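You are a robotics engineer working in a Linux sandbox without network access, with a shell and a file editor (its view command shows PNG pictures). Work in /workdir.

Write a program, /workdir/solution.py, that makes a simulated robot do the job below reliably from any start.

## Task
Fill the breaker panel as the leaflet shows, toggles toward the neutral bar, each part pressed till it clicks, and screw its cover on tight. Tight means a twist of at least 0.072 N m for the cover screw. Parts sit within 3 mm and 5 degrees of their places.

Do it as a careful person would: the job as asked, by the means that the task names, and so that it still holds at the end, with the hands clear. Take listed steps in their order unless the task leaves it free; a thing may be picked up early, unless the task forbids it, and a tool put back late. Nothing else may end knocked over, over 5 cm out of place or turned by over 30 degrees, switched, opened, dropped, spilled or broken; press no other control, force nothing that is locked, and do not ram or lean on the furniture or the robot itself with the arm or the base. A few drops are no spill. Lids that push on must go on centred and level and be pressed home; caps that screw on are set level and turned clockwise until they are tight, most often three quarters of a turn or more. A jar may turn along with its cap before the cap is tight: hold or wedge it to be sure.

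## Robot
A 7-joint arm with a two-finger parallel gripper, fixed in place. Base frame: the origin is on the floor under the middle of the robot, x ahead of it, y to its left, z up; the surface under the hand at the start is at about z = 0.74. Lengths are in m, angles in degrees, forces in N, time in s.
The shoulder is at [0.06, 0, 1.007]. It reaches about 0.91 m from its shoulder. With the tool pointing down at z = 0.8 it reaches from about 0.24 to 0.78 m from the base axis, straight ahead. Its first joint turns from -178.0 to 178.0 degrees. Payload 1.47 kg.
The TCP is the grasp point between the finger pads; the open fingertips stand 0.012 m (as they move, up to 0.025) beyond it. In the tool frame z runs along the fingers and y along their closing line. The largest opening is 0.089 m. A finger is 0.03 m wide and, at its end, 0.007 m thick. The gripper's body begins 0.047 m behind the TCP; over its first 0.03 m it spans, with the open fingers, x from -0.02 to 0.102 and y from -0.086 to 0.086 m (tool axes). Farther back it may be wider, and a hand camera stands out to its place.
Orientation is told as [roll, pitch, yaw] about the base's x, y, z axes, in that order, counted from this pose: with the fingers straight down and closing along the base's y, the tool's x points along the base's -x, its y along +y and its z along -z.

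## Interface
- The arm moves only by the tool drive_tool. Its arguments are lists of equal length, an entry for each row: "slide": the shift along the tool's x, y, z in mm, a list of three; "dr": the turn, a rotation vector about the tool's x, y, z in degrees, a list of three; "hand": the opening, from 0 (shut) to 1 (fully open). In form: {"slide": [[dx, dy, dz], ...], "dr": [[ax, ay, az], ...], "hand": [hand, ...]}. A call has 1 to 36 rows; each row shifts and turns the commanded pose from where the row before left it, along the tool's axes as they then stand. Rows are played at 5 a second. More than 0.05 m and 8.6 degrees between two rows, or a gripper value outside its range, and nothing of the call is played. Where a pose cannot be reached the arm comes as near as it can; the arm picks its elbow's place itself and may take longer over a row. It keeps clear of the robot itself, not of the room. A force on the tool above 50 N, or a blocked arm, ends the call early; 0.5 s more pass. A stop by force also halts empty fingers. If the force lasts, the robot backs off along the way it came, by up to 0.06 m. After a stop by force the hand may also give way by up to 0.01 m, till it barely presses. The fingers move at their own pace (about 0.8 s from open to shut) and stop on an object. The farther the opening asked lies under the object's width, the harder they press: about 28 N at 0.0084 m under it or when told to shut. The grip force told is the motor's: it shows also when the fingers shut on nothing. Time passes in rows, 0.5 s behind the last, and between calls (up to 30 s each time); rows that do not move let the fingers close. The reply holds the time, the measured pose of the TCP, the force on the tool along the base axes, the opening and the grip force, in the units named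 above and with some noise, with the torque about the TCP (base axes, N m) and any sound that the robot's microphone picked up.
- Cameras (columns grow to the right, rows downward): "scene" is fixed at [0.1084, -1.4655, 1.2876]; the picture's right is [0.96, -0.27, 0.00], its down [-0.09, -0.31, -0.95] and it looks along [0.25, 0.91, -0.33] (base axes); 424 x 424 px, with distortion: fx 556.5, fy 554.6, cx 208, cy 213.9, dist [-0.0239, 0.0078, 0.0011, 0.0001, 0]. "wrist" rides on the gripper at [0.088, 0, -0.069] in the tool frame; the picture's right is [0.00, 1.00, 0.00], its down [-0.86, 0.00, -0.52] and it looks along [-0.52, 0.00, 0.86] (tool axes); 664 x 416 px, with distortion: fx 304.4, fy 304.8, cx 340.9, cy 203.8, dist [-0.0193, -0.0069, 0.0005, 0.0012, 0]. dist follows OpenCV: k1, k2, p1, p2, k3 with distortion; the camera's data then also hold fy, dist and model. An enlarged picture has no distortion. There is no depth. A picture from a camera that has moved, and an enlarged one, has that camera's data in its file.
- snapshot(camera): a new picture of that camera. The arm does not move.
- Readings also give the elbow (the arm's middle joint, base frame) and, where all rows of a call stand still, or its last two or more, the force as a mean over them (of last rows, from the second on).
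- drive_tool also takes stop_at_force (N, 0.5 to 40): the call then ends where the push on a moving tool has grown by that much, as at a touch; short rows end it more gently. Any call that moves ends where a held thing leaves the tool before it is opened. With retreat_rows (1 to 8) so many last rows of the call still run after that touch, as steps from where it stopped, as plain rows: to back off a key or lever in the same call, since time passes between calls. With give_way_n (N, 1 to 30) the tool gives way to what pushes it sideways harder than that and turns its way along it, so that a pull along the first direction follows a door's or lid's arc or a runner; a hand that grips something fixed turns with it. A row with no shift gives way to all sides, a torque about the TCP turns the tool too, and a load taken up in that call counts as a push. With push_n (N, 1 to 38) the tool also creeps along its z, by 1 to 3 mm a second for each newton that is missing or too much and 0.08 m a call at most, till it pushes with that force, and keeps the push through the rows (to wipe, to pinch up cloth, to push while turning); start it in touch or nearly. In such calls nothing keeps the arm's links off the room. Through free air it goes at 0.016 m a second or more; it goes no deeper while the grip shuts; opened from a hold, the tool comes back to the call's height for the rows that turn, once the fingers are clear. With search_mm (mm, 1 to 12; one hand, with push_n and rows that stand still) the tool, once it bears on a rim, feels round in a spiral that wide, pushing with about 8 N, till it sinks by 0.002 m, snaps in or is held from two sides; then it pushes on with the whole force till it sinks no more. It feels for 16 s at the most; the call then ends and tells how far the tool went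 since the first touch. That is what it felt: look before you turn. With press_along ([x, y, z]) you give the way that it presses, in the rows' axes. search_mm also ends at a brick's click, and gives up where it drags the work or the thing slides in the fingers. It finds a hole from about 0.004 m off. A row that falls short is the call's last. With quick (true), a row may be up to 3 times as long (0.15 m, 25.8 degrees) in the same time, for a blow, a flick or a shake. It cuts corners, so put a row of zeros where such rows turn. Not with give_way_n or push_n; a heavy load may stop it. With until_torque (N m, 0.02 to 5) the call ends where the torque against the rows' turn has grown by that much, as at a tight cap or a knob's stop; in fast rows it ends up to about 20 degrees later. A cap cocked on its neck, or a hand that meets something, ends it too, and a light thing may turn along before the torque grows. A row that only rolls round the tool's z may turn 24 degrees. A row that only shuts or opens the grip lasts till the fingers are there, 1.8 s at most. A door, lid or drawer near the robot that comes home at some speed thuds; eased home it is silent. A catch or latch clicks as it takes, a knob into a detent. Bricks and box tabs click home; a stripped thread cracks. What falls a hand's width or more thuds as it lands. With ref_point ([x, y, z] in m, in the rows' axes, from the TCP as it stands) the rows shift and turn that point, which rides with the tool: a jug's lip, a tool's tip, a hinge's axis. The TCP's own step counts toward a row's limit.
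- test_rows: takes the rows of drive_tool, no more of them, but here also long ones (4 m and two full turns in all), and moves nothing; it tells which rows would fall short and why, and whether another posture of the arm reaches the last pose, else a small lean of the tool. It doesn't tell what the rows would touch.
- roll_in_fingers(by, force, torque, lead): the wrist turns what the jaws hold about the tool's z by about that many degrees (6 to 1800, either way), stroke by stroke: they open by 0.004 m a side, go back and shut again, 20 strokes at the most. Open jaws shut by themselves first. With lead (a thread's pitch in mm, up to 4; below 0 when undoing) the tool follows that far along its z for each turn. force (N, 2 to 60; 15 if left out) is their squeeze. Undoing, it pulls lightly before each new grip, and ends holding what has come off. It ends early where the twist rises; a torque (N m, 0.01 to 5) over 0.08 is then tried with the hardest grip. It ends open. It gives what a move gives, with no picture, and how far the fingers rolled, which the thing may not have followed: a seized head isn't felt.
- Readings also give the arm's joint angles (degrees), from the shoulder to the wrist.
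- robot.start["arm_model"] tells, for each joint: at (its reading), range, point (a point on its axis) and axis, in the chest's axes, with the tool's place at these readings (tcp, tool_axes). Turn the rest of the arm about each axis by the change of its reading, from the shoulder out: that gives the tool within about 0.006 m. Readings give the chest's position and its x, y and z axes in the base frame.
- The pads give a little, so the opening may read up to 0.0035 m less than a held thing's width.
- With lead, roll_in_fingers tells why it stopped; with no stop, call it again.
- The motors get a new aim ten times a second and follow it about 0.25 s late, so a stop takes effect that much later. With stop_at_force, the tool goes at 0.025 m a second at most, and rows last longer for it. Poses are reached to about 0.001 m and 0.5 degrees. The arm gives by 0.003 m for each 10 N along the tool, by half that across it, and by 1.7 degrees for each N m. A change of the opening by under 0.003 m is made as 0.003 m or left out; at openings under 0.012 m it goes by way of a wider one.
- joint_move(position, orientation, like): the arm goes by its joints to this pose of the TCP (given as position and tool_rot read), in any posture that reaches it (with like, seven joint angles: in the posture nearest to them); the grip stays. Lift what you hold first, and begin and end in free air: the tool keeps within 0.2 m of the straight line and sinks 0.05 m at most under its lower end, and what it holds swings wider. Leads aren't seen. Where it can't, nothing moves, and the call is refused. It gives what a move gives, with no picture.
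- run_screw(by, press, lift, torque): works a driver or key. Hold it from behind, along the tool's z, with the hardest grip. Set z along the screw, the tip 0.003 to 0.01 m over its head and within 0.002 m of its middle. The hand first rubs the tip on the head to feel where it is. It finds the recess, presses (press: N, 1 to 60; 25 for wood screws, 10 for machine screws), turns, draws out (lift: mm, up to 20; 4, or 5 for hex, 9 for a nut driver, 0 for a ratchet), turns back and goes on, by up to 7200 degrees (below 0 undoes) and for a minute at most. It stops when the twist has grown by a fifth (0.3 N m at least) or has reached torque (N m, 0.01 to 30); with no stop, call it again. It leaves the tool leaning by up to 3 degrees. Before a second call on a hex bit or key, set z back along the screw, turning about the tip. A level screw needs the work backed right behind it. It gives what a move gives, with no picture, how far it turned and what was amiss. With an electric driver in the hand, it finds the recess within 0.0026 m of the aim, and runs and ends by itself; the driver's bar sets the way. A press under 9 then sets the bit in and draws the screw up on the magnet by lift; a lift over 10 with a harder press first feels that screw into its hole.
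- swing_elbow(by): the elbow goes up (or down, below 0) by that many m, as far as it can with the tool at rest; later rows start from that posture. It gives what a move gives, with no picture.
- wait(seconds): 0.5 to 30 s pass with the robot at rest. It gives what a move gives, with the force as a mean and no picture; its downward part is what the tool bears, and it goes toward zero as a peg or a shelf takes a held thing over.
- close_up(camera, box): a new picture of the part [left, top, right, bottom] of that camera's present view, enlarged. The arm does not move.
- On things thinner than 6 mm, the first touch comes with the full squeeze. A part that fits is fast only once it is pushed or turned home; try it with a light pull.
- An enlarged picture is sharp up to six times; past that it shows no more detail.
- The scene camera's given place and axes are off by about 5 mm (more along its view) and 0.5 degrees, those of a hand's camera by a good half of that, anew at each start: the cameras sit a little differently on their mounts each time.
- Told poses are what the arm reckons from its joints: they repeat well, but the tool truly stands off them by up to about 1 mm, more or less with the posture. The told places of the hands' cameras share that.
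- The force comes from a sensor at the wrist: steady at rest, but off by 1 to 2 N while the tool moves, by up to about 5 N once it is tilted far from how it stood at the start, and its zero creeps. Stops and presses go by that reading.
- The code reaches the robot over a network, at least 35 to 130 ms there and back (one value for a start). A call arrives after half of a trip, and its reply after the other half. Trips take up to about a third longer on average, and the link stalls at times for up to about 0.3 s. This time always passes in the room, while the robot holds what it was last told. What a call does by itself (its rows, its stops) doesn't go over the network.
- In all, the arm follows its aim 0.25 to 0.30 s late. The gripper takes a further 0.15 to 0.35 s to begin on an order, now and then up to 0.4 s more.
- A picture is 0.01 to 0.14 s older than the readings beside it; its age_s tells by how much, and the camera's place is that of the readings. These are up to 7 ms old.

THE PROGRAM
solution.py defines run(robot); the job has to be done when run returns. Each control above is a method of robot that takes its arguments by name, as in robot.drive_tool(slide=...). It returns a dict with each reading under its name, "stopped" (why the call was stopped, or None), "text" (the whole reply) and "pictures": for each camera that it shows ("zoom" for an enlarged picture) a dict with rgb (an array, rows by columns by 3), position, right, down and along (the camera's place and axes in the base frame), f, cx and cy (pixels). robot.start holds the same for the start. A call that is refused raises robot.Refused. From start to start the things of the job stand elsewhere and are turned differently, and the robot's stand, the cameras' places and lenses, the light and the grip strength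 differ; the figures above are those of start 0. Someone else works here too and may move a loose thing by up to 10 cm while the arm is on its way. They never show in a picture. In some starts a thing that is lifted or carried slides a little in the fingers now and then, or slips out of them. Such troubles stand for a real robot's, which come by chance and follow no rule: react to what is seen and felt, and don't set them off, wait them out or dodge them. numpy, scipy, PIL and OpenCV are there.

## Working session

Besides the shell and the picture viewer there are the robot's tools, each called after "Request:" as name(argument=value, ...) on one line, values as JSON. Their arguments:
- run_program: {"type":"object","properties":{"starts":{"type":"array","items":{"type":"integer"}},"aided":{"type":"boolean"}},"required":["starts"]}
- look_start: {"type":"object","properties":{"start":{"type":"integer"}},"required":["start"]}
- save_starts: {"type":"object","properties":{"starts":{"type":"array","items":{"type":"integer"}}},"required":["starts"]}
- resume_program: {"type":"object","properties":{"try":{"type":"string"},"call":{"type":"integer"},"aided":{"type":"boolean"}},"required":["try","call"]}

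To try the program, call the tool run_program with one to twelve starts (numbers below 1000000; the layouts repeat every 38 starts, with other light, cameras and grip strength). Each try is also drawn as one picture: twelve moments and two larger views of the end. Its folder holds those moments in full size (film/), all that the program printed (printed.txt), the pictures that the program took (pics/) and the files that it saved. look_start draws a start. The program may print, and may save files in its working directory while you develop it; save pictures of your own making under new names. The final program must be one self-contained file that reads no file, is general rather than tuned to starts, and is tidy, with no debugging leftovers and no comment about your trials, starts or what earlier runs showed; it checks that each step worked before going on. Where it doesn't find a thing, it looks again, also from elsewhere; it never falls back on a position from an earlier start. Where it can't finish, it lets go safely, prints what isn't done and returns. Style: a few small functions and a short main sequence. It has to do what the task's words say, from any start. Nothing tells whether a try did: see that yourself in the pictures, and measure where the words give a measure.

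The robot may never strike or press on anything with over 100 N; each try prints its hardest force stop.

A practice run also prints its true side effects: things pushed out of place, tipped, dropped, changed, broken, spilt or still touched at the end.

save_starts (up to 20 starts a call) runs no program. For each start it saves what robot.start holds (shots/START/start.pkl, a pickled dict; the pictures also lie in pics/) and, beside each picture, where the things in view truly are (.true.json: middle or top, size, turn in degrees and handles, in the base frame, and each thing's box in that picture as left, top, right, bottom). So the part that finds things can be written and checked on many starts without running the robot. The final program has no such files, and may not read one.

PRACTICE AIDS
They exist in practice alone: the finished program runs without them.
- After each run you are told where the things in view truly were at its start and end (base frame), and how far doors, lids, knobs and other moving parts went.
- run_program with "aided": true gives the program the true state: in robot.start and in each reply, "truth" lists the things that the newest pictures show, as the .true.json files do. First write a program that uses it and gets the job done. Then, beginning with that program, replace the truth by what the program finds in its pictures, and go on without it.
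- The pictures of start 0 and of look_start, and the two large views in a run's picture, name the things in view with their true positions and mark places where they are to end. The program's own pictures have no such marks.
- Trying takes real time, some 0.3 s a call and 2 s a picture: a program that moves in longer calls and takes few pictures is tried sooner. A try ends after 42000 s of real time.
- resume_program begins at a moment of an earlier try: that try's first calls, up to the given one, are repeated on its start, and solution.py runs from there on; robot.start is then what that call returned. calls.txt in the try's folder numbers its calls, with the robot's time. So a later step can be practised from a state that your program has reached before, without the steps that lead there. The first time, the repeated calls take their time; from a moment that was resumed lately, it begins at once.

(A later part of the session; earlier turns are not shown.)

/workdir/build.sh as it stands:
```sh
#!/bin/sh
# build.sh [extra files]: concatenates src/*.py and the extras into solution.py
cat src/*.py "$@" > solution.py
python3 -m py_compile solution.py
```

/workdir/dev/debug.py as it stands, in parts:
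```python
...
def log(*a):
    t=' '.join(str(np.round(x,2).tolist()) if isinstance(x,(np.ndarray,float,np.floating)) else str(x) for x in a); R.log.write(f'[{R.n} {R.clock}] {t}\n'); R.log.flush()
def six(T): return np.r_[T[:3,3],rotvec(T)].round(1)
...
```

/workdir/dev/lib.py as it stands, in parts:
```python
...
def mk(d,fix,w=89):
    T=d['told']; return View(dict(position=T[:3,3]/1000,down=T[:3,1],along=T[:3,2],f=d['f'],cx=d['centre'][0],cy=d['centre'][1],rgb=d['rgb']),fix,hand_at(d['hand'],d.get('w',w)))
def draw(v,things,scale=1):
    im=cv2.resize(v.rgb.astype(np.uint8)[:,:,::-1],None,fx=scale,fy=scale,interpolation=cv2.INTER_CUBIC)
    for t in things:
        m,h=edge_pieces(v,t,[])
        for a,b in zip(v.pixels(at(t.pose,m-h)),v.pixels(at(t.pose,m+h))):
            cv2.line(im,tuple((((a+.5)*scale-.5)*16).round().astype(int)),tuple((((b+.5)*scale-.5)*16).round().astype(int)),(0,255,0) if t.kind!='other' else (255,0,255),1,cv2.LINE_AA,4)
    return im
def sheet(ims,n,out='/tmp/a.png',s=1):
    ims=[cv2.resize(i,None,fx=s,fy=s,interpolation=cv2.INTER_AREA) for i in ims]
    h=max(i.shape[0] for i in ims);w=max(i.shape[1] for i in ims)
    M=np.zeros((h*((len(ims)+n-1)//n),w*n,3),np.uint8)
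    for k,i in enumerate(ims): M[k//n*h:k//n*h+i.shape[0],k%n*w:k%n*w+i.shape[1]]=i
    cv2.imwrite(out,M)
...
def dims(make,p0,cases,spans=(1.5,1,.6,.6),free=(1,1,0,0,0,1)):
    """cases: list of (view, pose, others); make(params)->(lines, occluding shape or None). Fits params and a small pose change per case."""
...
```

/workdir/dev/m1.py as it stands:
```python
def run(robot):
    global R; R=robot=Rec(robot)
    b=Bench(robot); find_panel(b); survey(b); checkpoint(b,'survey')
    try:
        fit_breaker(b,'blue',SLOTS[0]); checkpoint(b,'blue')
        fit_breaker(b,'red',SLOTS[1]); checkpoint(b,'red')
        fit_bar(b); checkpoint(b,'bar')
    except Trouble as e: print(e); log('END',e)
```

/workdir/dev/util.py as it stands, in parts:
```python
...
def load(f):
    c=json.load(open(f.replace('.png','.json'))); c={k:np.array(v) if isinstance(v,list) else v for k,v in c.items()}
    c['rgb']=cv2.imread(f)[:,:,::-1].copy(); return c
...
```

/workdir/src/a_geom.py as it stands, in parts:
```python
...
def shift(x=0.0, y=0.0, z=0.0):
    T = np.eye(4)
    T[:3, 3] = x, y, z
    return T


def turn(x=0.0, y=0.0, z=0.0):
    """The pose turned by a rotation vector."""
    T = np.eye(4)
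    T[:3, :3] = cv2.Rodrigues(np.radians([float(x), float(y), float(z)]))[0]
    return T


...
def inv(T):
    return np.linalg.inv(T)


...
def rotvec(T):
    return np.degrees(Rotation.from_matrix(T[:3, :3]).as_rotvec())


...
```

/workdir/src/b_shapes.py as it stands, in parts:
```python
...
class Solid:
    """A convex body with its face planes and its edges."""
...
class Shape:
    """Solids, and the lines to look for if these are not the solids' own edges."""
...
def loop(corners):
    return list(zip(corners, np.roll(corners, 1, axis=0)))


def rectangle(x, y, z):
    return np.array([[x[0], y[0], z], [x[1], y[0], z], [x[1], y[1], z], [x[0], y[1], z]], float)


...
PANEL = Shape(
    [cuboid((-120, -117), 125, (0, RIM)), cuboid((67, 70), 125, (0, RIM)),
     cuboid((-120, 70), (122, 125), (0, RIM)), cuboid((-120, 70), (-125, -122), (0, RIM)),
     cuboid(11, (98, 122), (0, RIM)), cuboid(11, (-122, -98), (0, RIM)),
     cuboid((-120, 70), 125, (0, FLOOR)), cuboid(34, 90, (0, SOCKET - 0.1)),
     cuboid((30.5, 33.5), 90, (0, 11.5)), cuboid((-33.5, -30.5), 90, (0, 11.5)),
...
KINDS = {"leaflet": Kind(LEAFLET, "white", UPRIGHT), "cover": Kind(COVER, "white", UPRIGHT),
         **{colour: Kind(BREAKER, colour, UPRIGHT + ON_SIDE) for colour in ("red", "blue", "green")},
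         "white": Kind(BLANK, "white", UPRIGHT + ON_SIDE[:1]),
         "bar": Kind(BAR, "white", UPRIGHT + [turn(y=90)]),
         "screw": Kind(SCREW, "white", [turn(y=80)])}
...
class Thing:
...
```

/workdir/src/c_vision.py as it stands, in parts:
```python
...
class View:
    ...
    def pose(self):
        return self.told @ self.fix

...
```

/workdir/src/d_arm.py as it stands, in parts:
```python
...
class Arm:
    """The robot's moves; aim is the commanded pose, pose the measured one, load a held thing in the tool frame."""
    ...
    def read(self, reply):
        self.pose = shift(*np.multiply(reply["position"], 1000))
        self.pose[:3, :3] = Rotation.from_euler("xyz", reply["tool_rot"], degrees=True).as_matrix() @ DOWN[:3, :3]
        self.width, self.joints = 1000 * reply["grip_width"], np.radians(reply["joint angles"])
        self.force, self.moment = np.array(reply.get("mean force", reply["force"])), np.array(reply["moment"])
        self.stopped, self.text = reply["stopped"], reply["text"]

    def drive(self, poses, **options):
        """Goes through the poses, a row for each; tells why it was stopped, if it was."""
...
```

```bash
cd /workdir; for s in 9 15 16 18; do echo == $s; grep calib runs/021_start$s/log.txt; sed -n '/CHECKPOINT survey/,$p' runs/021_start$s/log.txt | cut -c1-230; done
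```

```text
== 9
[13 22.2] calibrate 0.13 [535.6, -29.8, 739.5, 0.0, 0.0, -0.0]
[28 42.2] CHECKPOINT survey
   refused joint_move it found no way there; nothing moved
  29 58.4 drive15  [303.8, -90.0, 917.7] [-3.4, 6.9, 179.4] F[0.0, 0.0, 0.0] M[0.01, 0.0, 0.0] w0.0 
[30 58.4] locate blue [330.6, -80.9, 752.3] up [0.0, -1.0, 0.0]
[30 58.4] next_move blue [331.0, -81.0, 752.0] w 72 flaw 3.5 slant 30.0 -> 60.0 [370.0, -300.0, 776.0] cpu 1.76
  31 63.0 drive2  [303.8, -90.0, 917.7] [-3.4, 6.9, 179.4] F[-0.01, -0.1, 0.07] M[0.0, 0.01, 0.0] w84.0 
  32 64.9 joint0  [339.1, -106.5, 830.3] [0.2, -30.0, 108.5] F[0.0, -0.2, 0.3] M[0.02, 0.01, -0.02] w84.0 
[33 64.9] fit take blue q 0.7900000214576721 [0.2, -1.0, 0.0, 0.0, 0.0, 0.1]
  34 68.7 drive15 {'stop_at_force': 5} [328.0, -71.6, 765.2] [0.0, -29.9, 108.8] F[0.3, -0.2, 0.1] M[0.02, 0.04, 0.0] w84.0 
  35 69.6 drive1  [326.9, -73.2, 765.1] [0.0, -29.9, 108.7] F[0.1, -0.5, 0.0] M[0.07, 0.03, -0.02] w84.0 
  36 70.4 drive1  [328.1, -71.2, 765.2] [0.0, -29.9, 108.7] F[0.2, -0.1, -0.2] M[0.04, 0.04, -0.01] w84.0 
  37 71.2 drive1  [327.0, -72.8, 765.2] [0.0, -30.4, 108.4] F[-0.2, -0.1, 0.0] M[0.0, -0.01, -0.03] w84.0 
  38 72.1 drive1  [327.6, -71.5, 765.5] [0.0, -30.2, 108.6] F[0.0, 0.0, 0.0] M[0.01, 0.02, -0.02] w84.0 
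  39 72.9 drive1  [327.1, -72.3, 765.4] [0.0, -29.5, 108.6] F[0.0, -0.1, 0.1] M[0.01, 0.02, -0.02] w84.0 
  40 75.0 drive2  [327.2, -72.5, 765.4] [0.1, -29.5, 108.5] F[0.09, -0.07, 0.28] M[0.05, 0.02, -0.01] w72.1 
  41 76.9 drive6  [327.5, -72.6, 840.1] [0.1, -30.0, 108.4] F[0.1, -0.2, -0.3] M[0.05, 0.03, -0.02] w60.5 ['stopped in row 6: the held thing left the tool; the commanded pose is ']
  42 81.3 joint0  [395.7, -317.0, 919.1] [25.4, 59.7, -141.2] F[-0.3, -0.1, -0.4] M[0.08, -0.05, 0.04] w0.0 
[42 81.3] END the blue part has slipped out
== 15
[13 22.8] calibrate 0.16 [534.9, -29.7, 739.7, 0.0, 0.0, 0.0]
[28 43.3] CHECKPOINT survey
  29 60.6 joint0  [381.6, -178.8, 933.0] [0.3, 18.0, 179.9] F[-0.1, 0.0, -0.4] M[-0.02, -0.02, -0.01] w0.0 
[30 60.6] locate blue [441.5, -180.1, 775.8] up [0.0, 0.0, 1.0]
[30 60.6] next_move blue [441.0, -180.0, 776.0] w 38 flaw 17.5 slant 0.0 -> 0.0 [410.0, -240.0, 776.0] cpu 1.67
  31 64.8 drive2  [381.3, -179.2, 933.0] [-0.1, 18.3, 179.8] F[-0.28, 0.03, -0.51] M[-0.02, -0.02, -0.01] w50.3 
  32 67.4 joint0  [443.0, -185.1, 886.1] [-0.1, 0.0, 107.2] F[-0.2, -0.1, -0.1] M[-0.01, -0.01, 0.0] w50.3 
[33 67.4] fit take blue q 0.8399999737739563 [-0.1, 0.5, 0.0, 0.0, 0.0, 0.1]
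  34 71.1 drive15 {'stop_at_force': 5} [442.9, -184.7, 810.4] [-0.1, 0.0, 107.2] F[-0.3, 0.1, -0.1] M[-0.03, -0.03, 0.01] w50.3 
  35 71.9 drive1  [443.1, -184.9, 811.7] [-0.1, 0.0, 107.2] F[0.1, 0.1, -0.1] M[-0.03, 0.02, 0.0] w50.3 
  36 72.7 drive1  [442.4, -184.5, 811.8] [-0.1, 0.0, 107.2] F[-0.2, 0.0, -0.4] M[-0.02, -0.01, 0.0] w50.3 
  37 73.5 drive1  [443.7, -183.9, 810.4] [0.2, 0.0, 107.2] F[-0.2, 0.2, -0.2] M[-0.05, -0.02, 0.01] w50.3 
  38 74.3 drive1  [442.0, -184.3, 811.8] [0.2, 0.0, 107.2] F[0.1, 0.0, -0.4] M[-0.02, 0.03, 0.01] w50.3 
  39 75.1 drive1  [443.0, -184.5, 810.0] [0.2, 0.0, 107.2] F[-0.1, 0.2, -0.4] M[-0.04, -0.02, 0.0] w50.3 
  40 76.7 drive2  [443.2, -184.5, 810.3] [0.2, 0.0, 107.2] F[-0.05, 0.3, -0.06] M[-0.06, 0.01, 0.0] w38.0 
  41 78.5 drive6  [442.6, -184.9, 886.1] [0.2, 0.0, 107.2] F[-0.1, 0.0, -1.7] M[-0.03, -0.02, 0.01] w38.0 
  42 80.1 joint0  [413.9, -243.7, 886.5] [0.0, 0.0, 137.2] F[0.1, 0.0, -1.3] M[-0.02, 0.02, 0.02] w38.0 
[43 80.1] fit carry blue q 0.6200000047683716 [-2.0, -0.0, 0.9, -0.0, 0.3, -0.0]
  44 84.0 drive15 {'stop_at_force': 5} [415.4, -245.0, 815.9] [0.1, -0.4, 137.1] F[-0.4, 0.0, -1.2] M[-0.01, -0.06, 0.01] w38.0 
  45 86.3 drive7 {'stop_at_force': 2.5} [415.7, -245.0, 810.6] [0.1, -0.4, 137.1] F[0.0, 0.1, -0.1] M[-0.06, -0.01, 0.02] w38.0 ['stopped in row 7: the force on the tool changed by as much as was aske']
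  46 87.7 drive2  [415.7, -245.0, 810.7] [0.1, -0.4, 137.1] F[-0.04, -0.06, -0.19] M[0.01, -0.02, 0.01] w50.3 
  47 89.3 drive5  [415.4, -245.4, 885.7] [0.1, -0.3, 137.1] F[-0.2, 0.0, -0.4] M[-0.02, -0.02, 0.0] w50.3 
[47 89.3] next_move blue [410.0, -240.0, 776.0] w 38 flaw 0.0 slant 0.0 cpu 0.01
  48 90.3 drive2  [415.5, -245.4, 885.7] [0.1, -0.4, 137.1] F[-0.04, -0.23, -0.41] M[0.0, 0.02, 0.01] w50.3 
  49 94.6 joint0  [406.2, -236.9, 885.1] [0.1, -0.2, -42.9] F[0.0, -0.2, -0.4] M[0.02, 0.0, 0.01] w50.3 
[50 94.6] fit take blue q 0.8100000023841858 [1.7, -1.1, 0.0, 0.0, 0.0, -0.1]
  51 98.4 drive15 {'stop_at_force': 5} [408.1, -238.0, 809.8] [0.0, -0.1, -42.9] F[-0.1, -0.2, 0.1] M[0.02, -0.02, 0.01] w50.3 
  52 100.5 drive2  [408.1, -238.1, 810.0] [0.1, -0.1, -42.9] F[0.08, -0.17, 0.04] M[-0.03, 0.02, 0.0] w38.0 
  53 102.3 drive6  [408.1, -238.0, 885.3] [0.1, -0.1, -43.0] F[0.0, -0.2, -1.3] M[0.02, 0.01, 0.01] w38.0 
  54 108.4 joint0  [534.7, 41.7, 891.2] [0.0, 0.2, 90.2] F[-0.2, -0.1, -1.4] M[-0.01, -0.02, 0.01] w38.0 
[55 108.4] fit carry blue q 0.699999988079071 [-1.2, 0.0, 2.2, 0.0, 0.6, -0.0]
  56 109.3 drive1  [534.9, 36.7, 900.7] [0.2, -0.4, 90.2] F[0.0, -0.1, -1.1] M[-0.02, 0.01, 0.0] w38.0 
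  57 113.0 drive15 {'stop_at_force': 5} [535.1, 36.7, 824.9] [0.2, -0.4, 90.2] F[-0.1, -0.1, -1.1] M[0.0, -0.02, 0.0] w38.0 
  58 113.8 drive1  [535.0, 40.5, 826.1] [-0.1, -0.9, 89.7] F[0.0, -0.1, -1.1] M[0.01, -0.01, 0.01] w38.0 
  59 114.6 drive1  [534.3, 39.1, 825.3] [0.2, -0.4, 90.2] F[-0.2, -0.4, -1.2] M[0.05, -0.02, 0.0] w38.0 
  60 115.4 drive1  [535.4, 40.3, 825.7] [-0.5, -0.6, 90.2] F[0.1, -0.3, -1.1] M[0.03, 0.01, -0.01] w38.0 
  61 116.2 drive1  [534.9, 39.5, 824.8] [0.0, -0.8, 89.7] F[0.1, -0.2, -1.2] M[0.01, 0.02, 0.0] w38.0 
  62 117.0 drive1  [535.5, 40.6, 825.7] [0.2, -0.4, 90.2] F[-0.1, -0.1, -1.4] M[-0.01, -0.01, 0.01] w38.0 
  63 120.6 drive15 {'stop_at_force': 38} [535.7, 40.7, 816.9] [0.3, -0.6, 90.1] F[-9.4, 0.0, 24.9] M[0.1, 0.44, -0.04] w38.0 
[63 120.6] END the blue part did not click
== 16
[13 16.2] calibrate 0.16 [434.5, 392.5, 739.7, 0.0, 0.0, 45.0]
[28 35.7] CHECKPOINT survey
  29 52.8 joint0  [340.7, 118.1, 909.4] [0.1, 18.2, -114.7] F[0.3, -0.3, -0.1] M[0.04, 0.04, 0.02] w0.0 
[30 52.8] locate blue [366.1, 172.2, 752.3] up [0.0, -1.0, 0.0]
[30 52.8] next_move blue [366.0, 172.0, 752.0] w 72 flaw 12.5 slant 15.0 -> 75.0 [310.0, 240.0, 776.0] cpu 2.44
  31 58.1 drive2  [340.7, 118.0, 909.4] [0.1, 18.2, -114.8] F[0.25, -0.28, -0.18] M[0.03, 0.04, 0.02] w84.0 
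  32 59.9 joint0  [381.9, 187.8, 842.2] [-0.1, -15.3, -135.0] F[-0.2, -0.6, 0.5] M[0.1, -0.03, -0.02] w84.0 
[33 59.9] fit take blue q 0.7900000214576721 [0.4, -0.0, 0.0, -0.0, -0.0, 0.1]
  34 63.7 drive15 {'stop_at_force': 5} [368.1, 173.4, 769.8] [-0.1, -15.1, -135.0] F[-0.4, -0.6, 0.5] M[0.09, -0.08, 0.0] w84.0 
  35 65.7 drive2  [368.3, 173.5, 770.1] [-0.1, -15.1, -134.7] F[-0.31, -0.58, 0.64] M[0.13, -0.01, 0.0] w72.1 
  36 67.5 drive6  [368.1, 173.7, 844.9] [-0.1, -15.1, -134.7] F[-0.2, -0.6, -0.6] M[0.1, -0.04, -0.02] w72.1 
   refused joint_move it found no way there; nothing moved
  37 72.7 drive22  [294.9, 248.7, 853.7] [0.9, 75.0, 150.9] F[1.2, 1.5, -1.2] M[-0.06, 0.04, -0.27] w72.1 
[38 72.7] fit carry blue q 0.7699999809265137 [-1.5, 0.0, 1.2, -0.0, 0.6, 0.0]
  39 76.2 drive14 {'stop_at_force': 5} [294.6, 249.1, 784.0] [0.2, 74.3, 150.1] F[1.2, 1.5, -1.0] M[-0.05, 0.07, -0.28] w72.1 
  40 78.4 drive7 {'stop_at_force': 2.5} [295.0, 248.7, 778.6] [0.2, 74.4, 150.1] F[1.1, 1.5, -0.1] M[-0.09, 0.05, -0.26] w72.1 ['stopped in row 7: the force on the tool changed by as much as was aske']
  41 80.2 drive2  [295.0, 248.7, 778.6] [0.2, 74.4, 150.2] F[1.05, 1.47, -0.04] M[-0.06, 0.04, -0.25] w83.7 
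  42 81.7 drive5  [231.7, 285.5, 798.9] [0.2, 74.3, 150.2] F[1.1, 1.3, -0.3] M[-0.07, 0.02, -0.25] w83.7 
[42 81.7] next_move blue [310.0, 240.0, 776.0] w 38 flaw 0.0 slant 0.0 cpu 0.01
  43 83.3 drive2  [231.9, 285.5, 798.9] [0.2, 74.4, 150.2] F[1.14, 1.32, -0.24] M[-0.07, 0.03, -0.26] w49.7 
  44 89.6 joint0  [326.5, 262.7, 939.2] [1.2, -0.1, -30.0] F[0.0, -0.4, 0.1] M[0.04, 0.01, -0.01] w49.7 
  45 90.6 joint0  [306.1, 242.6, 885.4] [0.1, 0.0, -30.1] F[0.1, -0.5, 0.2] M[0.07, 0.02, -0.01] w49.7 
[46 90.6] fit take blue q 0.8199999928474426 [0.3, 0.2, 0.0, 0.0, 0.0, -0.1]
  47 94.3 drive15 {'stop_at_force': 5} [306.2, 242.8, 810.0] [0.0, 0.1, -30.1] F[0.1, -0.5, 0.3] M[0.05, 0.02, -0.01] w49.7 
  48 96.4 drive2  [306.2, 242.8, 810.1] [0.0, 0.1, -30.1] F[0.11, -0.4, 0.38] M[0.02, 0.01, 0.0] w38.1 
  49 98.2 drive6  [305.9, 242.9, 884.9] [0.0, 0.1, -30.1] F[-0.1, -0.4, -1.0] M[0.05, -0.01, -0.01] w38.1 
  50 103.0 joint0  [384.6, 442.7, 891.5] [0.1, 0.1, 135.1] F[0.0, -0.4, -1.0] M[0.05, 0.0, 0.0] w38.1 
[51 103.0] fit carry blue q 0.7900000214576721 [-2.2, 0.0, 2.3, -0.0, 0.2, 0.0]
  52 103.9 drive1  [388.3, 439.2, 900.9] [0.1, 0.1, 135.2] F[0.1, -0.3, -1.2] M[0.02, 0.01, -0.01] w38.1 
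  53 107.7 drive16 {'stop_at_force': 5} [388.2, 439.1, 825.9] [0.1, 0.1, 135.2] F[0.1, -0.5, -1.0] M[0.06, 0.02, 0.0] w38.1 
  54 108.5 drive1  [385.9, 441.0, 825.3] [-0.3, -0.2, 134.7] F[0.0, -0.3, -1.1] M[0.03, 0.01, 0.0] w38.1 
  55 109.3 drive1  [385.3, 441.5, 826.0] [0.1, -0.6, 135.2] F[0.1, -0.3, -1.1] M[0.03, 0.02, -0.01] w38.1 
  56 110.0 drive1  [386.1, 440.9, 825.0] [0.1, -0.1, 134.8] F[-0.3, -0.2, -1.0] M[0.02, -0.02, 0.02] w38.1 
  57 110.8 drive1  [385.9, 442.0, 825.7] [0.1, -0.1, 134.9] F[0.1, -0.4, -1.0] M[0.05, 0.02, 0.0] w38.1 
  58 111.6 drive1  [385.7, 440.8, 826.0] [-0.2, -0.4, 135.3] F[0.3, -0.3, -1.1] M[0.0, 0.04, -0.01] w38.1 
  59 115.2 drive15 {'stop_at_force': 38} [384.8, 442.8, 816.5] [0.0, -0.5, 135.2] F[-7.9, -5.5, 20.6] M[-0.24, 0.28, -0.09] w38.1 ['heard: snap']
  60 117.4 drive2  [384.7, 442.8, 816.5] [0.0, -0.5, 135.2] F[-0.21, -0.11, 0.17] M[0.02, 0.0, 0.0] w50.5 
  61 119.2 drive6  [386.0, 440.2, 879.5] [-0.1, -0.5, 135.2] F[0.0, -0.1, 0.4] M[-0.01, 0.0, 0.0] w50.5 
[61 119.2] CHECKPOINT blue
  62 121.6 joint0  [409.3, 126.2, 908.9] [-0.1, 18.3, 135.1] F[0.6, 0.4, 0.3] M[-0.06, 0.1, -0.04] w50.5 
[63 121.6] locate red [451.5, 82.3, 752.3] up [0.0, -1.0, 0.0]
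[63 121.6] next_move red [451.0, 82.0, 752.0] w 72 flaw 3.5 slant 30.0 -> 60.0 [450.0, 120.0, 776.0] cpu 0.08
  64 125.0 drive2  [409.4, 126.1, 908.9] [-0.2, 18.3, 135.1] F[0.69, 0.38, 0.32] M[-0.05, 0.11, -0.04] w84.5 
  65 128.5 joint0  [442.4, 107.8, 830.1] [0.0, -29.9, -70.1] F[0.2, 0.0, 0.5] M[0.02, 0.05, -0.01] w84.5 
[66 128.5] fit take red q 0.07999999821186066 [1.5, -0.2, 0.0, 0.0, -0.0, 0.9]
[66 128.5] END the red part is not where it was
== 18
[13 21.9] calibrate 0.23 [484.7, -79.5, 739.3, 0.0, 0.0, 0.1]
[28 40.2] CHECKPOINT survey
  29 54.7 joint0  [235.3, -439.7, 909.1] [-0.1, 18.2, -179.9] F[0.0, 0.1, 0.0] M[-0.03, 0.03, 0.0] w0.0 
[30 54.7] locate blue [295.6, -439.0, 752.3] up [0.0, -1.0, 0.0]
[30 54.7] next_move blue [296.0, -439.0, 752.0] w 72 flaw 3.5 slant 30.0 -> 60.0 [290.0, -440.0, 776.0] cpu 2.25
  31 59.9 drive2  [235.3, -439.7, 909.2] [-0.1, 18.2, -179.9] F[0.03, 0.19, 0.03] M[-0.05, 0.01, 0.0] w83.5 
  32 63.8 joint0  [269.1, -436.1, 830.1] [-0.1, -30.2, -5.1] F[-0.1, 0.3, 0.2] M[-0.04, 0.03, 0.0] w83.5 
[33 63.8] fit take blue q 0.8399999737739563 [-0.6, 0.1, 0.0, -0.0, -0.0, -0.0]
  34 67.6 drive15 {'stop_at_force': 5} [306.0, -439.9, 765.6] [-0.2, -30.2, -4.9] F[-0.2, 0.2, 0.0] M[-0.04, 0.01, -0.01] w83.5 
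  35 68.3 drive1  [304.4, -440.2, 764.8] [0.1, -29.7, -5.1] F[0.1, 0.0, 0.2] M[-0.01, 0.06, 0.01] w83.5 
  36 69.9 drive1  [305.1, -439.4, 765.9] [0.1, -29.7, -5.1] F[0.0, 0.1, 0.0] M[-0.02, 0.02, 0.0] w83.5 
  37 70.7 drive1  [305.3, -439.9, 764.9] [-0.2, -30.2, -4.9] F[-0.4, 0.1, 0.2] M[-0.02, -0.01, 0.01] w83.5 
  38 72.8 drive2  [305.4, -439.8, 764.9] [0.0, -30.3, -5.3] F[-0.05, 0.26, 0.17] M[-0.06, 0.06, 0.0] w72.0 
  39 74.5 drive6  [305.0, -439.7, 840.5] [0.3, -29.9, -5.0] F[-0.2, 0.2, -1.1] M[-0.03, -0.01, 0.0] w72.0 
   refused joint_move it found no way there; nothing moved
  40 80.1 drive24  [278.3, -433.5, 840.6] [-0.4, 59.9, 149.4] F[-0.6, 0.0, -1.5] M[-0.04, 0.0, 0.05] w72.0 
[41 80.1] fit carry blue q 0.8299999833106995 [-1.7, 0.0, 1.6, -0.0, 0.4, 0.0]
  42 83.6 drive14 {'stop_at_force': 5} [278.0, -433.3, 771.4] [-0.3, 59.7, 149.6] F[0.0, 0.0, -1.0] M[-0.01, 0.07, 0.03] w72.0 
  43 85.8 drive7 {'stop_at_force': 2.5} [278.4, -433.0, 765.8] [-0.4, 59.7, 149.5] F[0.0, 0.2, 0.4] M[0.0, 0.03, 0.0] w72.0 ['stopped in row 7: the force on the tool changed by as much as was aske']
  44 87.4 drive2  [278.4, -433.0, 765.8] [-0.4, 59.7, 149.5] F[0.1, 0.24, 0.22] M[-0.03, 0.06, 0.0] w83.5 
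  45 89.0 drive5  [221.2, -400.5, 804.3] [-0.3, 59.7, 149.5] F[-0.3, 0.1, 0.0] M[-0.02, 0.03, 0.04] w83.5 
[45 89.0] next_move blue [290.0, -440.0, 776.0] w 38 flaw 0.0 slant 0.0 cpu 0.01
  46 90.6 drive2  [221.9, -401.0, 803.1] [-0.3, 59.7, 149.5] F[0.0, 0.25, 0.03] M[-0.04, 0.04, 0.0] w49.6 
  47 91.9 joint0  [253.9, -446.2, 895.1] [32.0, 61.7, -164.6] F[0.0, 0.3, 0.2] M[-0.03, 0.07, -0.02] w49.6 
  48 98.6 joint0  [285.8, -437.1, 884.5] [0.1, -0.1, -29.9] F[0.2, -0.1, 0.1] M[0.0, 0.02, 0.01] w49.6 
[49 98.6] fit take blue q 0.8399999737739563 [-0.4, 1.0, 0.0, 0.0, 0.0, -0.1]
  50 102.3 drive15 {'stop_at_force': 5} [284.7, -436.4, 809.5] [0.1, -0.1, -29.8] F[-0.2, 0.2, 0.1] M[-0.03, -0.02, 0.0] w49.6 
  51 103.1 drive1  [285.4, -436.5, 810.9] [0.1, -0.1, -30.3] F[0.1, 0.0, 0.0] M[-0.01, 0.01, 0.01] w49.6 
  52 103.9 drive1  [285.5, -436.6, 809.9] [-0.3, 0.5, -30.3] F[-0.3, 0.3, 0.3] M[-0.07, -0.03, 0.0] w49.6 
  53 105.8 drive2  [285.7, -436.7, 809.9] [-0.4, 0.2, -30.3] F[-0.15, -0.04, 0.28] M[-0.02, 0.0, 0.0] w37.9 
  54 107.6 drive6  [285.4, -436.6, 884.9] [0.1, 0.2, -30.3] F[-0.1, 0.0, -1.2] M[0.0, 0.0, 0.01] w37.9 
  55 109.6 joint0  [484.7, -7.5, 890.7] [0.1, 0.0, 90.3] F[0.5, -0.6, -1.0] M[0.05, 0.03, 0.01] w37.9 
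[56 109.6] fit carry blue q 0.7599999904632568 [-3.2, -0.0, 3.3, 0.0, 0.2, -0.0]
  57 110.5 drive1  [484.3, -14.6, 900.6] [-0.2, -0.3, 90.2] F[0.3, 0.2, -1.0] M[-0.04, 0.04, 0.0] w37.9 
  58 114.3 drive16 {'stop_at_force': 5} [484.7, -14.6, 826.0] [-0.2, -0.2, 90.2] F[-0.1, -0.1, -0.9] M[0.0, -0.02, 0.01] w37.9 
  59 115.1 drive1  [484.2, -11.2, 826.3] [0.4, -0.1, 90.1] F[0.3, 0.2, -1.0] M[-0.04, 0.01, 0.02] w37.9 
  60 115.8 drive1  [484.4, -11.8, 826.1] [-0.1, -0.6, 90.1] F[0.1, 0.1, -1.0] M[-0.02, 0.01, 0.01] w37.9 
  61 116.6 drive1  [485.4, -11.3, 826.0] [-0.1, 0.2, 90.1] F[0.1, 0.2, -1.0] M[-0.03, 0.02, 0.01] w37.9 
  62 117.4 drive1  [483.8, -11.7, 825.7] [0.0, -0.5, 90.1] F[-0.2, -0.1, -1.0] M[0.01, -0.03, 0.01] w37.9 
  63 118.2 drive1  [485.5, -11.3, 826.0] [0.3, -0.1, 90.1] F[0.0, -0.1, -1.0] M[0.0, -0.01, 0.01] w37.9 
  64 122.2 drive15 {'stop_at_force': 38} [485.6, -10.6, 820.2] [0.0, -0.4, 90.0] F[-0.8, 1.1, 2.1] M[0.01, 0.04, 0.0] w37.9 ['stopped in row 15: the force on the tool changed by as much as was ask']
[64 122.2] END the blue part did not click
```

```bash
cd /workdir; cat > dev/m2.py <<'E'
def run(robot):
    a=Arm(robot); O=a.aim
    def go(tag,ps,**k):
        a.drive(ps,**k); print(tag,'aim',six(inv(O)@a.aim).tolist(),'err',six(inv(a.aim)@a.pose).tolist())
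    go('start',[O@shift(10,0,20)]*3); O=a.aim
    for i in range(1,8): go('x.3',[O@shift(.3*i)])
    for i in range(3): go('still',[a.aim]*2)
    for i in range(1,6): go('y.5',[O@shift(2.1,.5*i)])
    G=a.aim
    for d in ((3,0,0),(0,3,0),(0,0,-3),(0,0,-3),(0,0,-8),(0,0,-8),(2,2,-2)): go(f'back{d}',[G@shift(*d),G])
    for d in ((3,0,0),(0,0,-3),(0,0,-8)): go(f'backwait{d}',[G@shift(*d)]*3+[G]*3)
    for i in range(1,5): go('rx.2',[G@turn(x=.2*i)])
    G=a.aim
    for i in range(1,6): go('z1 guarded',[G@shift(z=i*3-k) for k in (2,1,0)],stop_at_force=5)
    G=a.aim
    for i in range(1,5): go('long',[G@shift(7.3*i,-3.1*i,11.2*i)@turn(1.3*i,.7*i,0)])
E
./build.sh dev/debug.py dev/m2.py
```

```text
(no output)
```

Request:
run_program(starts=[9])

```text
start 9: the program ran to its end; ended at 40 s after 39 calls; force stops 0; side effects: none; picture: runs/022_start9/film.png
truly, at the start (base frame, m): panel cover middle [0.453, 0.23, 0.75], turned -179.0 degrees; fifteen amp breaker middle [0.624, -0.488, 0.752], turned 89.0 degrees; twenty amp breaker middle [0.347, 0.041, 0.752], turned 47.0 degrees; thirty amp breaker middle [0.401, -0.44, 0.752], turned 23.0 degrees; blank filler middle [0.493, -0.224, 0.77], turned -93.0 degrees; twenty amp breaker middle [0.334, -0.432, 0.752], turned 103.0 degrees; fifteen amp breaker middle [0.33, -0.081, 0.752], turned 108.0 degrees; twenty amp breaker middle [0.671, -0.021, 0.752], turned -144.0 degrees; neutral bar middle [0.656, 0.196, 0.746], turned -163.0 degrees; cover screw middle [0.659, -0.231, 0.744], turned -164.0 degrees; cover screw middle [0.352, -0.196, 0.743], turned -169.0 degrees
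truly, at the end (base frame, m): panel cover middle [0.453, 0.23, 0.75], turned -179.0 degrees; fifteen amp breaker middle [0.624, -0.488, 0.752], turned 89.0 degrees; twenty amp breaker middle [0.347, 0.041, 0.752], turned 47.0 degrees; thirty amp breaker middle [0.401, -0.44, 0.752], turned 23.0 degrees; blank filler middle [0.493, -0.224, 0.77], turned -93.0 degrees; twenty amp breaker middle [0.334, -0.432, 0.752], turned 103.0 degrees; fifteen amp breaker middle [0.33, -0.081, 0.752], turned 108.0 degrees; twenty amp breaker middle [0.671, -0.021, 0.752], turned -144.0 degrees; neutral bar middle [0.656, 0.196, 0.746], turned -163.0 degrees; cover screw middle [0.659, -0.231, 0.744], turned -164.0 degrees; cover screw middle [0.352, -0.196, 0.743], turned -169.0 degrees; cross screwdriver middle [0.596, -0.289, 0.755], turned -86.0 degrees
.3, 0.0, 0.0, 0.0]
still aim [2.1, 0.0, 0.0, 0.0, 0.0, 0.0] err [0.2, 0.2, -0.3, 0.0, 0.0, 0.0]
still aim [2.1, 0.0, 0.0, 0.0, 0.0, 0.0] err [0.2, 0.2, -0.3, 0.0, 0.0, 0.0]
y.5 aim [2.1, 0.5, 0.0, 0.0, 0.0, 0.0] err [0.2, -0.3, -0.3, 0.0, 0.0, 0.0]
y.5 aim [2.1, 1.0, 0.0, 0.0, 0.0, 0.0] err [-0.2, -0.1, -0.3, 0.0, 0.0, 0.0]
y.5 aim [2.1, 1.5, 0.0, 0.0, 0.0, 0.0] err [-0.2, -0.7, -0.3, 0.0, 0.0, 0.0]
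y.5 aim [2.1, 2.0, 0.0, 0.0, 0.0, 0.0] err [0.1, 0.1, -0.2, 0.0, 0.0, 0.0]
y.5 aim [2.1, 2.5, 0.0, 0.0, 0.0, 0.0] err [0.1, -0.4, -0.2, 0.0, 0.0, 0.0]
back(3, 0, 0) aim [2.1, 2.5, 0.0, 0.0, 0.0, 0.0] err [0.2, -0.5, -0.2, 0.0, 0.0, 0.0]
back(0, 3, 0) aim [2.1, 2.5, 0.0, 0.0, 0.0, 0.0] err [-0.0, -0.3, -0.3, 0.0, 0.0, 0.0]
back(0, 0, -3) aim [2.1, 2.5, 0.0, 0.0, 0.0, 0.0] err [-0.1, 0.2, 0.5, 0.0, 0.0, 0.0]
back(0, 0, -3) aim [2.1, 2.5, 0.0, 0.0, 0.0, 0.0] err [-0.1, 0.2, 0.4, 0.0, 0.0, 0.0]
back(0, 0, -8) aim [2.1, 2.5, 0.0, 0.0, 0.0, 0.0] err [-0.1, 0.1, -0.0, 0.0, 0.0, 0.0]
back(0, 0, -8) aim [2.1, 2.5, 0.0, 0.0, 0.0, 0.0] err [0.1, 0.1, -0.4, 0.0, 0.0, 0.0]
back(2, 2, -2) aim [2.1, 2.5, 0.0, 0.0, 0.0, 0.0] err [-0.0, 0.0, -0.2, 0.0, 0.0, 0.0]
backwait(3, 0, 0) aim [2.1, 2.5, 0.0, 0.0, 0.0, 0.0] err [-0.1, 0.2, -0.0, 0.0, 0.0, 0.0]
backwait(0, 0, -3) aim [2.1, 2.5, 0.0, 0.0, 0.0, 0.0] err [-0.1, 0.1, -0.1, 0.0, 0.0, 0.0]
backwait(0, 0, -8) aim [2.1, 2.5, 0.0, 0.0, 0.0, 0.0] err [0.2, -0.1, -0.1, 0.0, 0.0, 0.0]
rx.2 aim [2.1, 2.5, 0.0, 0.2, 0.0, 0.0] err [0.1, -0.1, -0.2, -0.2, -0.0, -0.0]
rx.2 aim [2.1, 2.5, 0.0, 0.4, 0.0, 0.0] err [0.1, -0.1, -0.2, 0.0, 0.2, -0.0]
rx.2 aim [2.1, 2.5, 0.0, 0.6, 0.0, 0.0] err [0.1, -0.0, -0.2, -0.2, 0.2, -0.0]
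rx.2 aim [2.1, 2.5, 0.0, 0.8, 0.0, -0.0] err [0.2, -0.0, -0.2, -0.1, -0.2, 0.0]
z1 guarded aim [2.1, 2.5, 3.0, 0.8, 0.0, -0.0] err [0.2, -0.2, 0.4, -0.1, -0.2, 0.0]
z1 guarded aim [2.1, 2.4, 6.0, 0.8, 0.0, -0.0] err [0.3, -0.2, -0.5, -0.1, -0.2, 0.0]
z1 guarded aim [2.1, 2.4, 9.0, 0.8, 0.0, -0.0] err [0.1, -0.3, -0.2, -0.1, -0.2, 0.0]
z1 guarded aim [2.1, 2.3, 12.0, 0.8, 0.0, -0.0] err [-0.0, -0.4, 0.4, -0.1, -0.2, 0.0]
z1 guarded aim [2.1, 2.3, 15.0, 0.8, 0.0, -0.0] err [0.1, -0.3, 0.0, -0.1, -0.2, 0.0]
long aim [9.4, -1.0, 26.2, 2.1, 0.7, 0.0] err [-0.2, 0.2, 0.2, 0.1, -0.1, -0.0]
long aim [16.7, -4.2, 37.4, 3.4, 1.4, 0.0] err [0.1, 0.2, 0.1, -0.2, -0.1, 0.1]
long aim [24.0, -7.5, 48.5, 4.7, 2.1, 0.0] err [0.2, 0.0, -0.1, -0.2, -0.1, 0.1]
long aim [31.3, -10.8, 59.6, 6.0, 2.8, 0.0] err [-0.4, -0.0, 0.1, 0.1, 0.0, 0.0]
```

```bash
cd /workdir; head -10 runs/022_start9/printed.txt
```

```text
start aim [10.0, 0.0, 20.0, 0.0, 0.0, 0.0] err [0.0, -0.2, -0.3, 0.0, 0.0, 0.0]
x.3 aim [0.3, 0.0, 0.0, 0.0, 0.0, 0.0] err [-0.4, -0.2, -0.4, 0.0, 0.0, 0.0]
x.3 aim [0.6, 0.0, 0.0, 0.0, 0.0, 0.0] err [-0.6, -0.2, -0.4, 0.0, 0.0, 0.0]
x.3 aim [0.9, 0.0, 0.0, 0.0, 0.0, 0.0] err [0.0, 0.4, -0.1, 0.0, 0.0, 0.0]
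x.3 aim [1.2, 0.0, 0.0, 0.0, 0.0, 0.0] err [-0.3, 0.3, -0.1, 0.0, 0.0, 0.0]
x.3 aim [1.5, 0.0, 0.0, 0.0, 0.0, 0.0] err [-0.6, 0.3, -0.1, 0.0, 0.0, 0.0]
x.3 aim [1.8, 0.0, 0.0, 0.0, 0.0, 0.0] err [0.5, 0.2, -0.3, 0.0, 0.0, 0.0]
x.3 aim [2.1, 0.0, 0.0, 0.0, 0.0, 0.0] err [0.2, 0.2, -0.3, 0.0, 0.0, 0.0]
still aim [2.1, 0.0, 0.0, 0.0, 0.0, 0.0] err [0.2, 0.2, -0.3, 0.0, 0.0, 0.0]
still aim [2.1, 0.0, 0.0, 0.0, 0.0, 0.0] err [0.2, 0.2, -0.3, 0.0, 0.0, 0.0]
```

```bash
cd /workdir
cat >> dev/lib.py <<'E'
def thaw(ts): return [Thing(k,Shape([Solid(x) for x in c]) if c else PANEL if k=='panel' else KINDS[k].shape,P) for k,P,c in ts]
def views_of(run,who=''):
    out=[]
    for f in sorted(glob.glob(f'/workdir/runs/{run}/views.pkl')):
        for d in pickle.load(open(f,'rb')):
            if who in d['who']:
                d['rgb']=cv2.imread(os.path.dirname(f)+f"/v{d['n']:04d}.png")[:,:,::-1]; v=mk(d,d['fix']); v.d=d; v.tag=f"{f.split('/')[-2]}:{d['n']}"; out.append(v)
    return out
def label(im,t): cv2.putText(im,t,(4,16),0,.55,(0,255,255),1,cv2.LINE_AA); return im
E
cat > dev/show.py <<'E'
# show.py run who [ncol scale]: overlays the last fit of each view
exec(open('/workdir/dev/lib.py').read())
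V=views_of(sys.argv[1],sys.argv[2]); n=int(sys.argv[3]) if len(sys.argv)>3 else 3; sc=float(sys.argv[4]) if len(sys.argv)>4 else 1
if len(sys.argv)>5: V=[v for v in V if str(v.d['n']) in sys.argv[5].split(',')]
sheet([label(draw(v,thaw([(f[0],f[2],None) for f in v.d['fits']])),v.tag+' '+v.d['who']+''.join(f' {f[3]:.2f}' for f in v.d['fits'])) for v in V[:24]],n,s=sc)
E
python3 dev/show.py '021_start1[68]' '<' 3 .95 33,38,46,51,41,49,56
```

```text
(no output)
```

View /tmp/a.png

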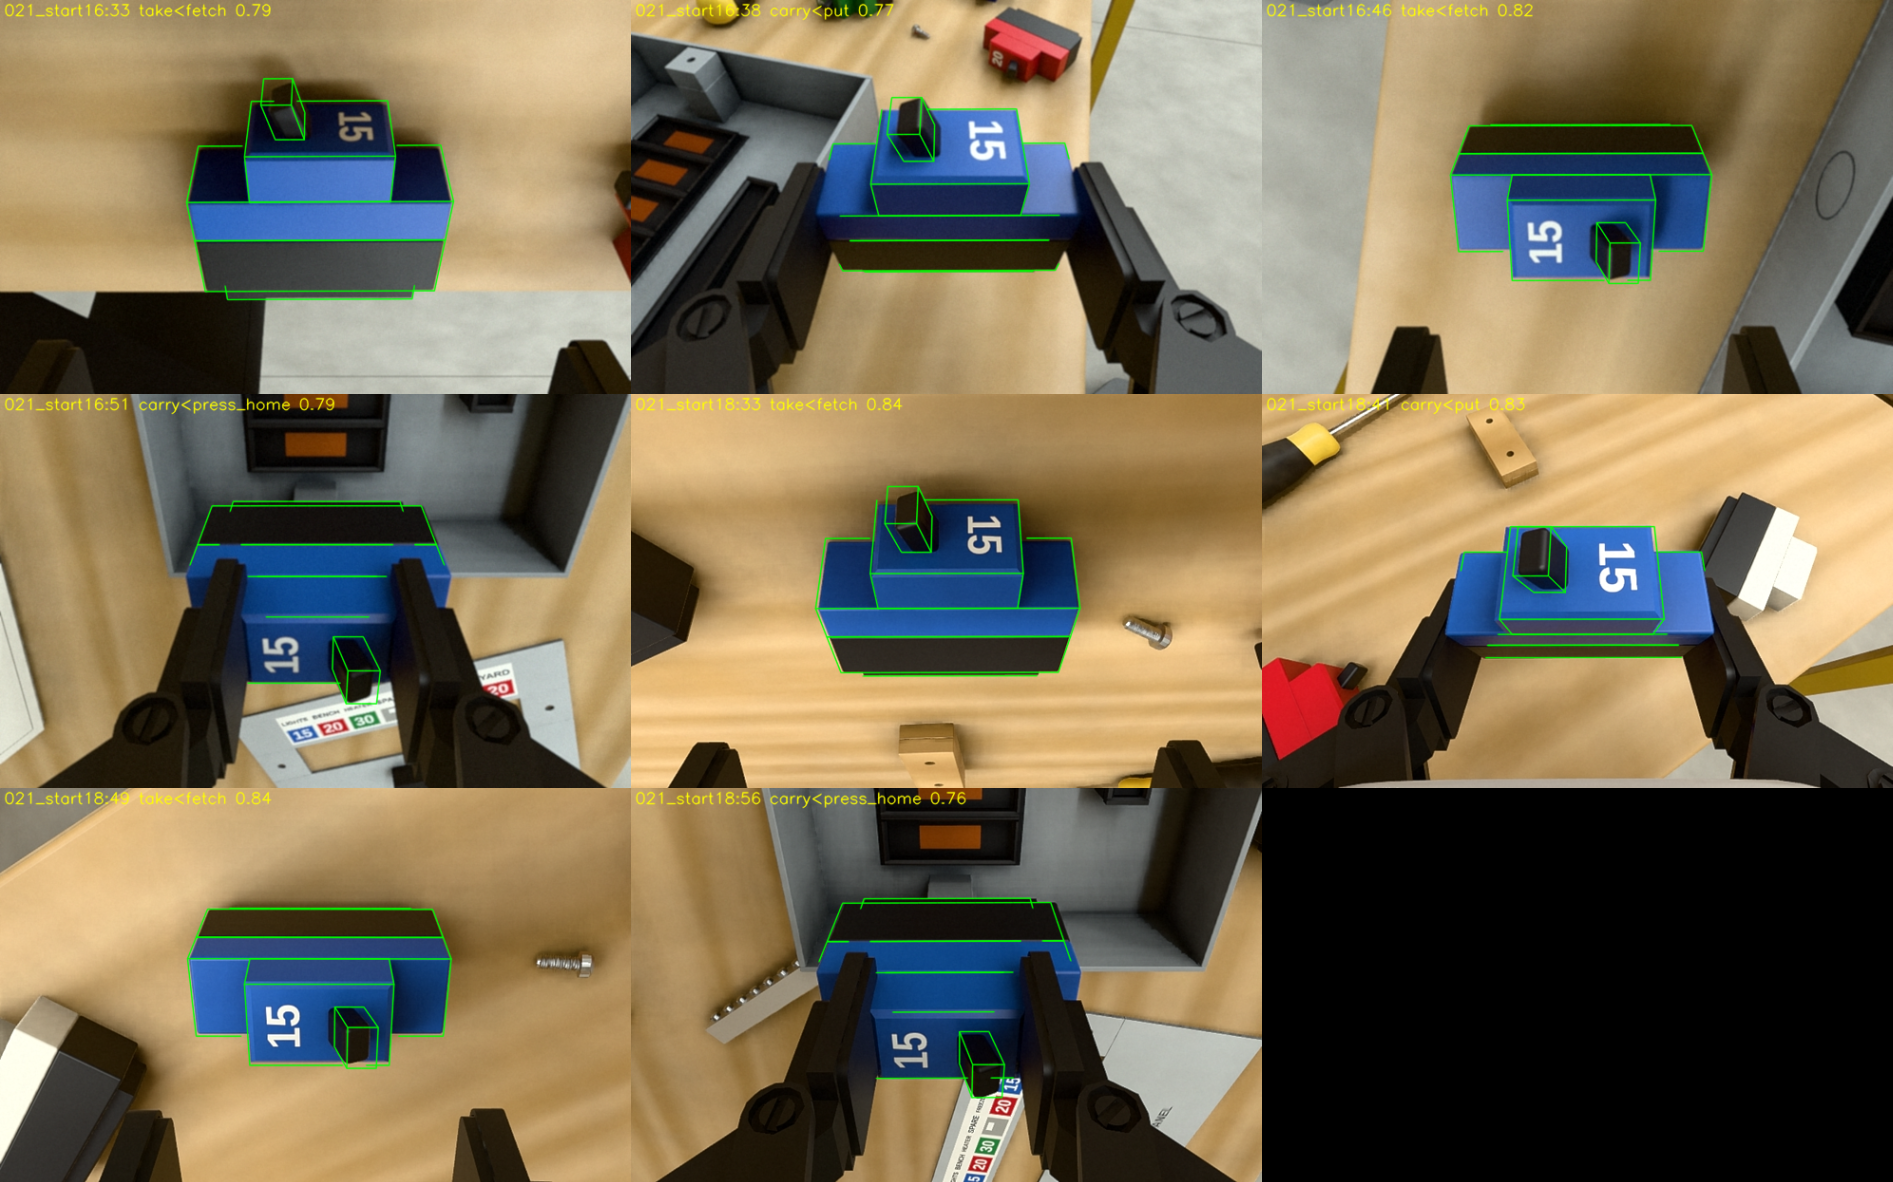

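```bash
cd /workdir; cat > dev/t_dims.py <<'E'
exec(open('/workdir/dev/lib.py').read())
def prism(a,b): return loop(a)+loop(b)+list(zip(a,b))
def R(x,y,z): return rectangle((-x,x) if np.isscalar(x) else x,(-y,y),z)
names='fx fy fz bx by dz sz nx ny nz c top t0 t1 ty lean tz'.split()
def make(p,fast=False):
    fx,fy,fz,bx,by,dz,sz,nx,ny,nz,c,top,t0,t1,ty,lean,tz=p
    S=[(R(fx,fy,0),R(fx,fy,fz)),(R(bx,by,fz),R(bx,by,dz)),(R(bx,by,dz),R(bx,by,sz)),(R(nx,ny,sz),R(nx,ny,nz)),(R(nx,ny,nz),R(nx-c,ny-c,top)),(R((t0,t1),ty,top),R((t0+lean,t1+lean),ty,tz))]
    return [l for a,b in S for l in prism(a,b)], None if fast else Shape([Solid(np.vstack(s)) for s in S])
V=[v for v in views_of('021*','take') if v.d['fits'][0][3]>.6]
cases=[]
for v in V:
    P=v.d['fits'][0][2]
    cases.append((v,P,[]))
p0=[30,10,7,36,12.3,30,45,19,12.2,59.3,1.2,60.5,-10.5,-3.5,5,-2,70.5]
up=[c for c in cases if c[1][2,2]>.5]; side=[c for c in cases if c[1][2,2]<.5]
for cs,free in ((up,(1,1,0,0,0,1)),(side,(1,0,1,0,1,0))):
    p,X=dims(make,p0,cs,spans=(1,.8,.6,.5),free=free); print(dict(zip(names,p.round(1).tolist()))); print(X.round(1).tolist())
cs=[(v,v.hand.pose@v.d['load'][0][1],[]) for v in views_of('021*','carry<press')]
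p,X=dims(make,p0,cs,spans=(1.5,1,.8,.6,.5),free=(1,1,0,0,0,1)); print(dict(zip(names,p.round(1).tolist()))); print(X.round(1).tolist())
for v in V: print(v.tag,np.r_[v.fix[:3,3],rotvec(v.fix)].round(2))
ims=[]
for v,P,_ in cs: ims.append(draw(v,[Thing('x',make(p0)[1],P)],1.4))
sheet(ims,2)
E
python3 dev/t_dims.py
```

```text
{'fx': 30.0, 'fy': 9.4, 'fz': 6.3, 'bx': 35.6, 'by': 11.8, 'dz': 30.1, 'sz': 45.5, 'nx': 18.9, 'ny': 12.3, 'nz': 59.8, 'c': 1.4, 'top': 61.8, 't0': -8.2, 't1': -2.3, 'ty': 5.7, 'lean': -4.4, 'tz': 70.2}
[[0.0, 0.5, 0.0, 0.0, 0.0, 0.0], [0.0, -0.5, 0.0, 0.0, 0.0, 0.1], [0.0, -0.5, 0.0, 0.0, 0.0, -0.0], [-0.1, -0.5, 0.0, 0.0, 0.0, 0.1]]
{'fx': 30.0, 'fy': 9.8, 'fz': 4.0, 'bx': 35.7, 'by': 11.9, 'dz': 29.3, 'sz': 44.1, 'nx': 19.0, 'ny': 12.3, 'nz': 58.6, 'c': 1.5, 'top': 60.2, 't0': -8.1, 't1': -2.3, 'ty': 5.5, 'lean': -4.0, 'tz': 69.8}
[[-0.0, 0.0, 0.4, 0.0, 0.0, 0.0], [0.4, 0.0, 0.2, 0.0, -0.3, 0.0], [-0.0, 0.0, 0.0, 0.0, 0.1, 0.0]]
{'fx': 30.0, 'fy': 7.3, 'fz': 8.5, 'bx': 34.6, 'by': 12.2, 'dz': 33.3, 'sz': 47.6, 'nx': 18.9, 'ny': 12.2, 'nz': 61.5, 'c': 1.6, 'top': 62.7, 't0': -8.6, 't1': -2.1, 'ty': 5.3, 'lean': -3.6, 'tz': 71.3}
[[-0.5, -2.8, 0.0, 0.0, 0.0, 0.2], [-0.4, -1.9, 0.0, 0.0, 0.0, 0.2], [-1.3, -1.6, 0.0, 0.0, 0.0, -0.2]]
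021_start15:33 [-1.6   0.63  2.63  0.12 -0.09  0.35]
021_start15:50 [-1.6   0.63  2.63  0.12 -0.09  0.35]
021_start16:33 [-1.    1.27 -0.85 -0.17 -0.    0.1 ]
021_start16:46 [-1.    1.27 -0.85 -0.17 -0.    0.1 ]
021_start18:33 [ 1.96  1.9  -3.9  -0.15  0.14  0.17]
021_start18:49 [ 1.96  1.9  -3.9  -0.15  0.14  0.17]
021_start9:33 [-1.85  0.15 -0.06 -0.01 -0.19 -0.04]
```

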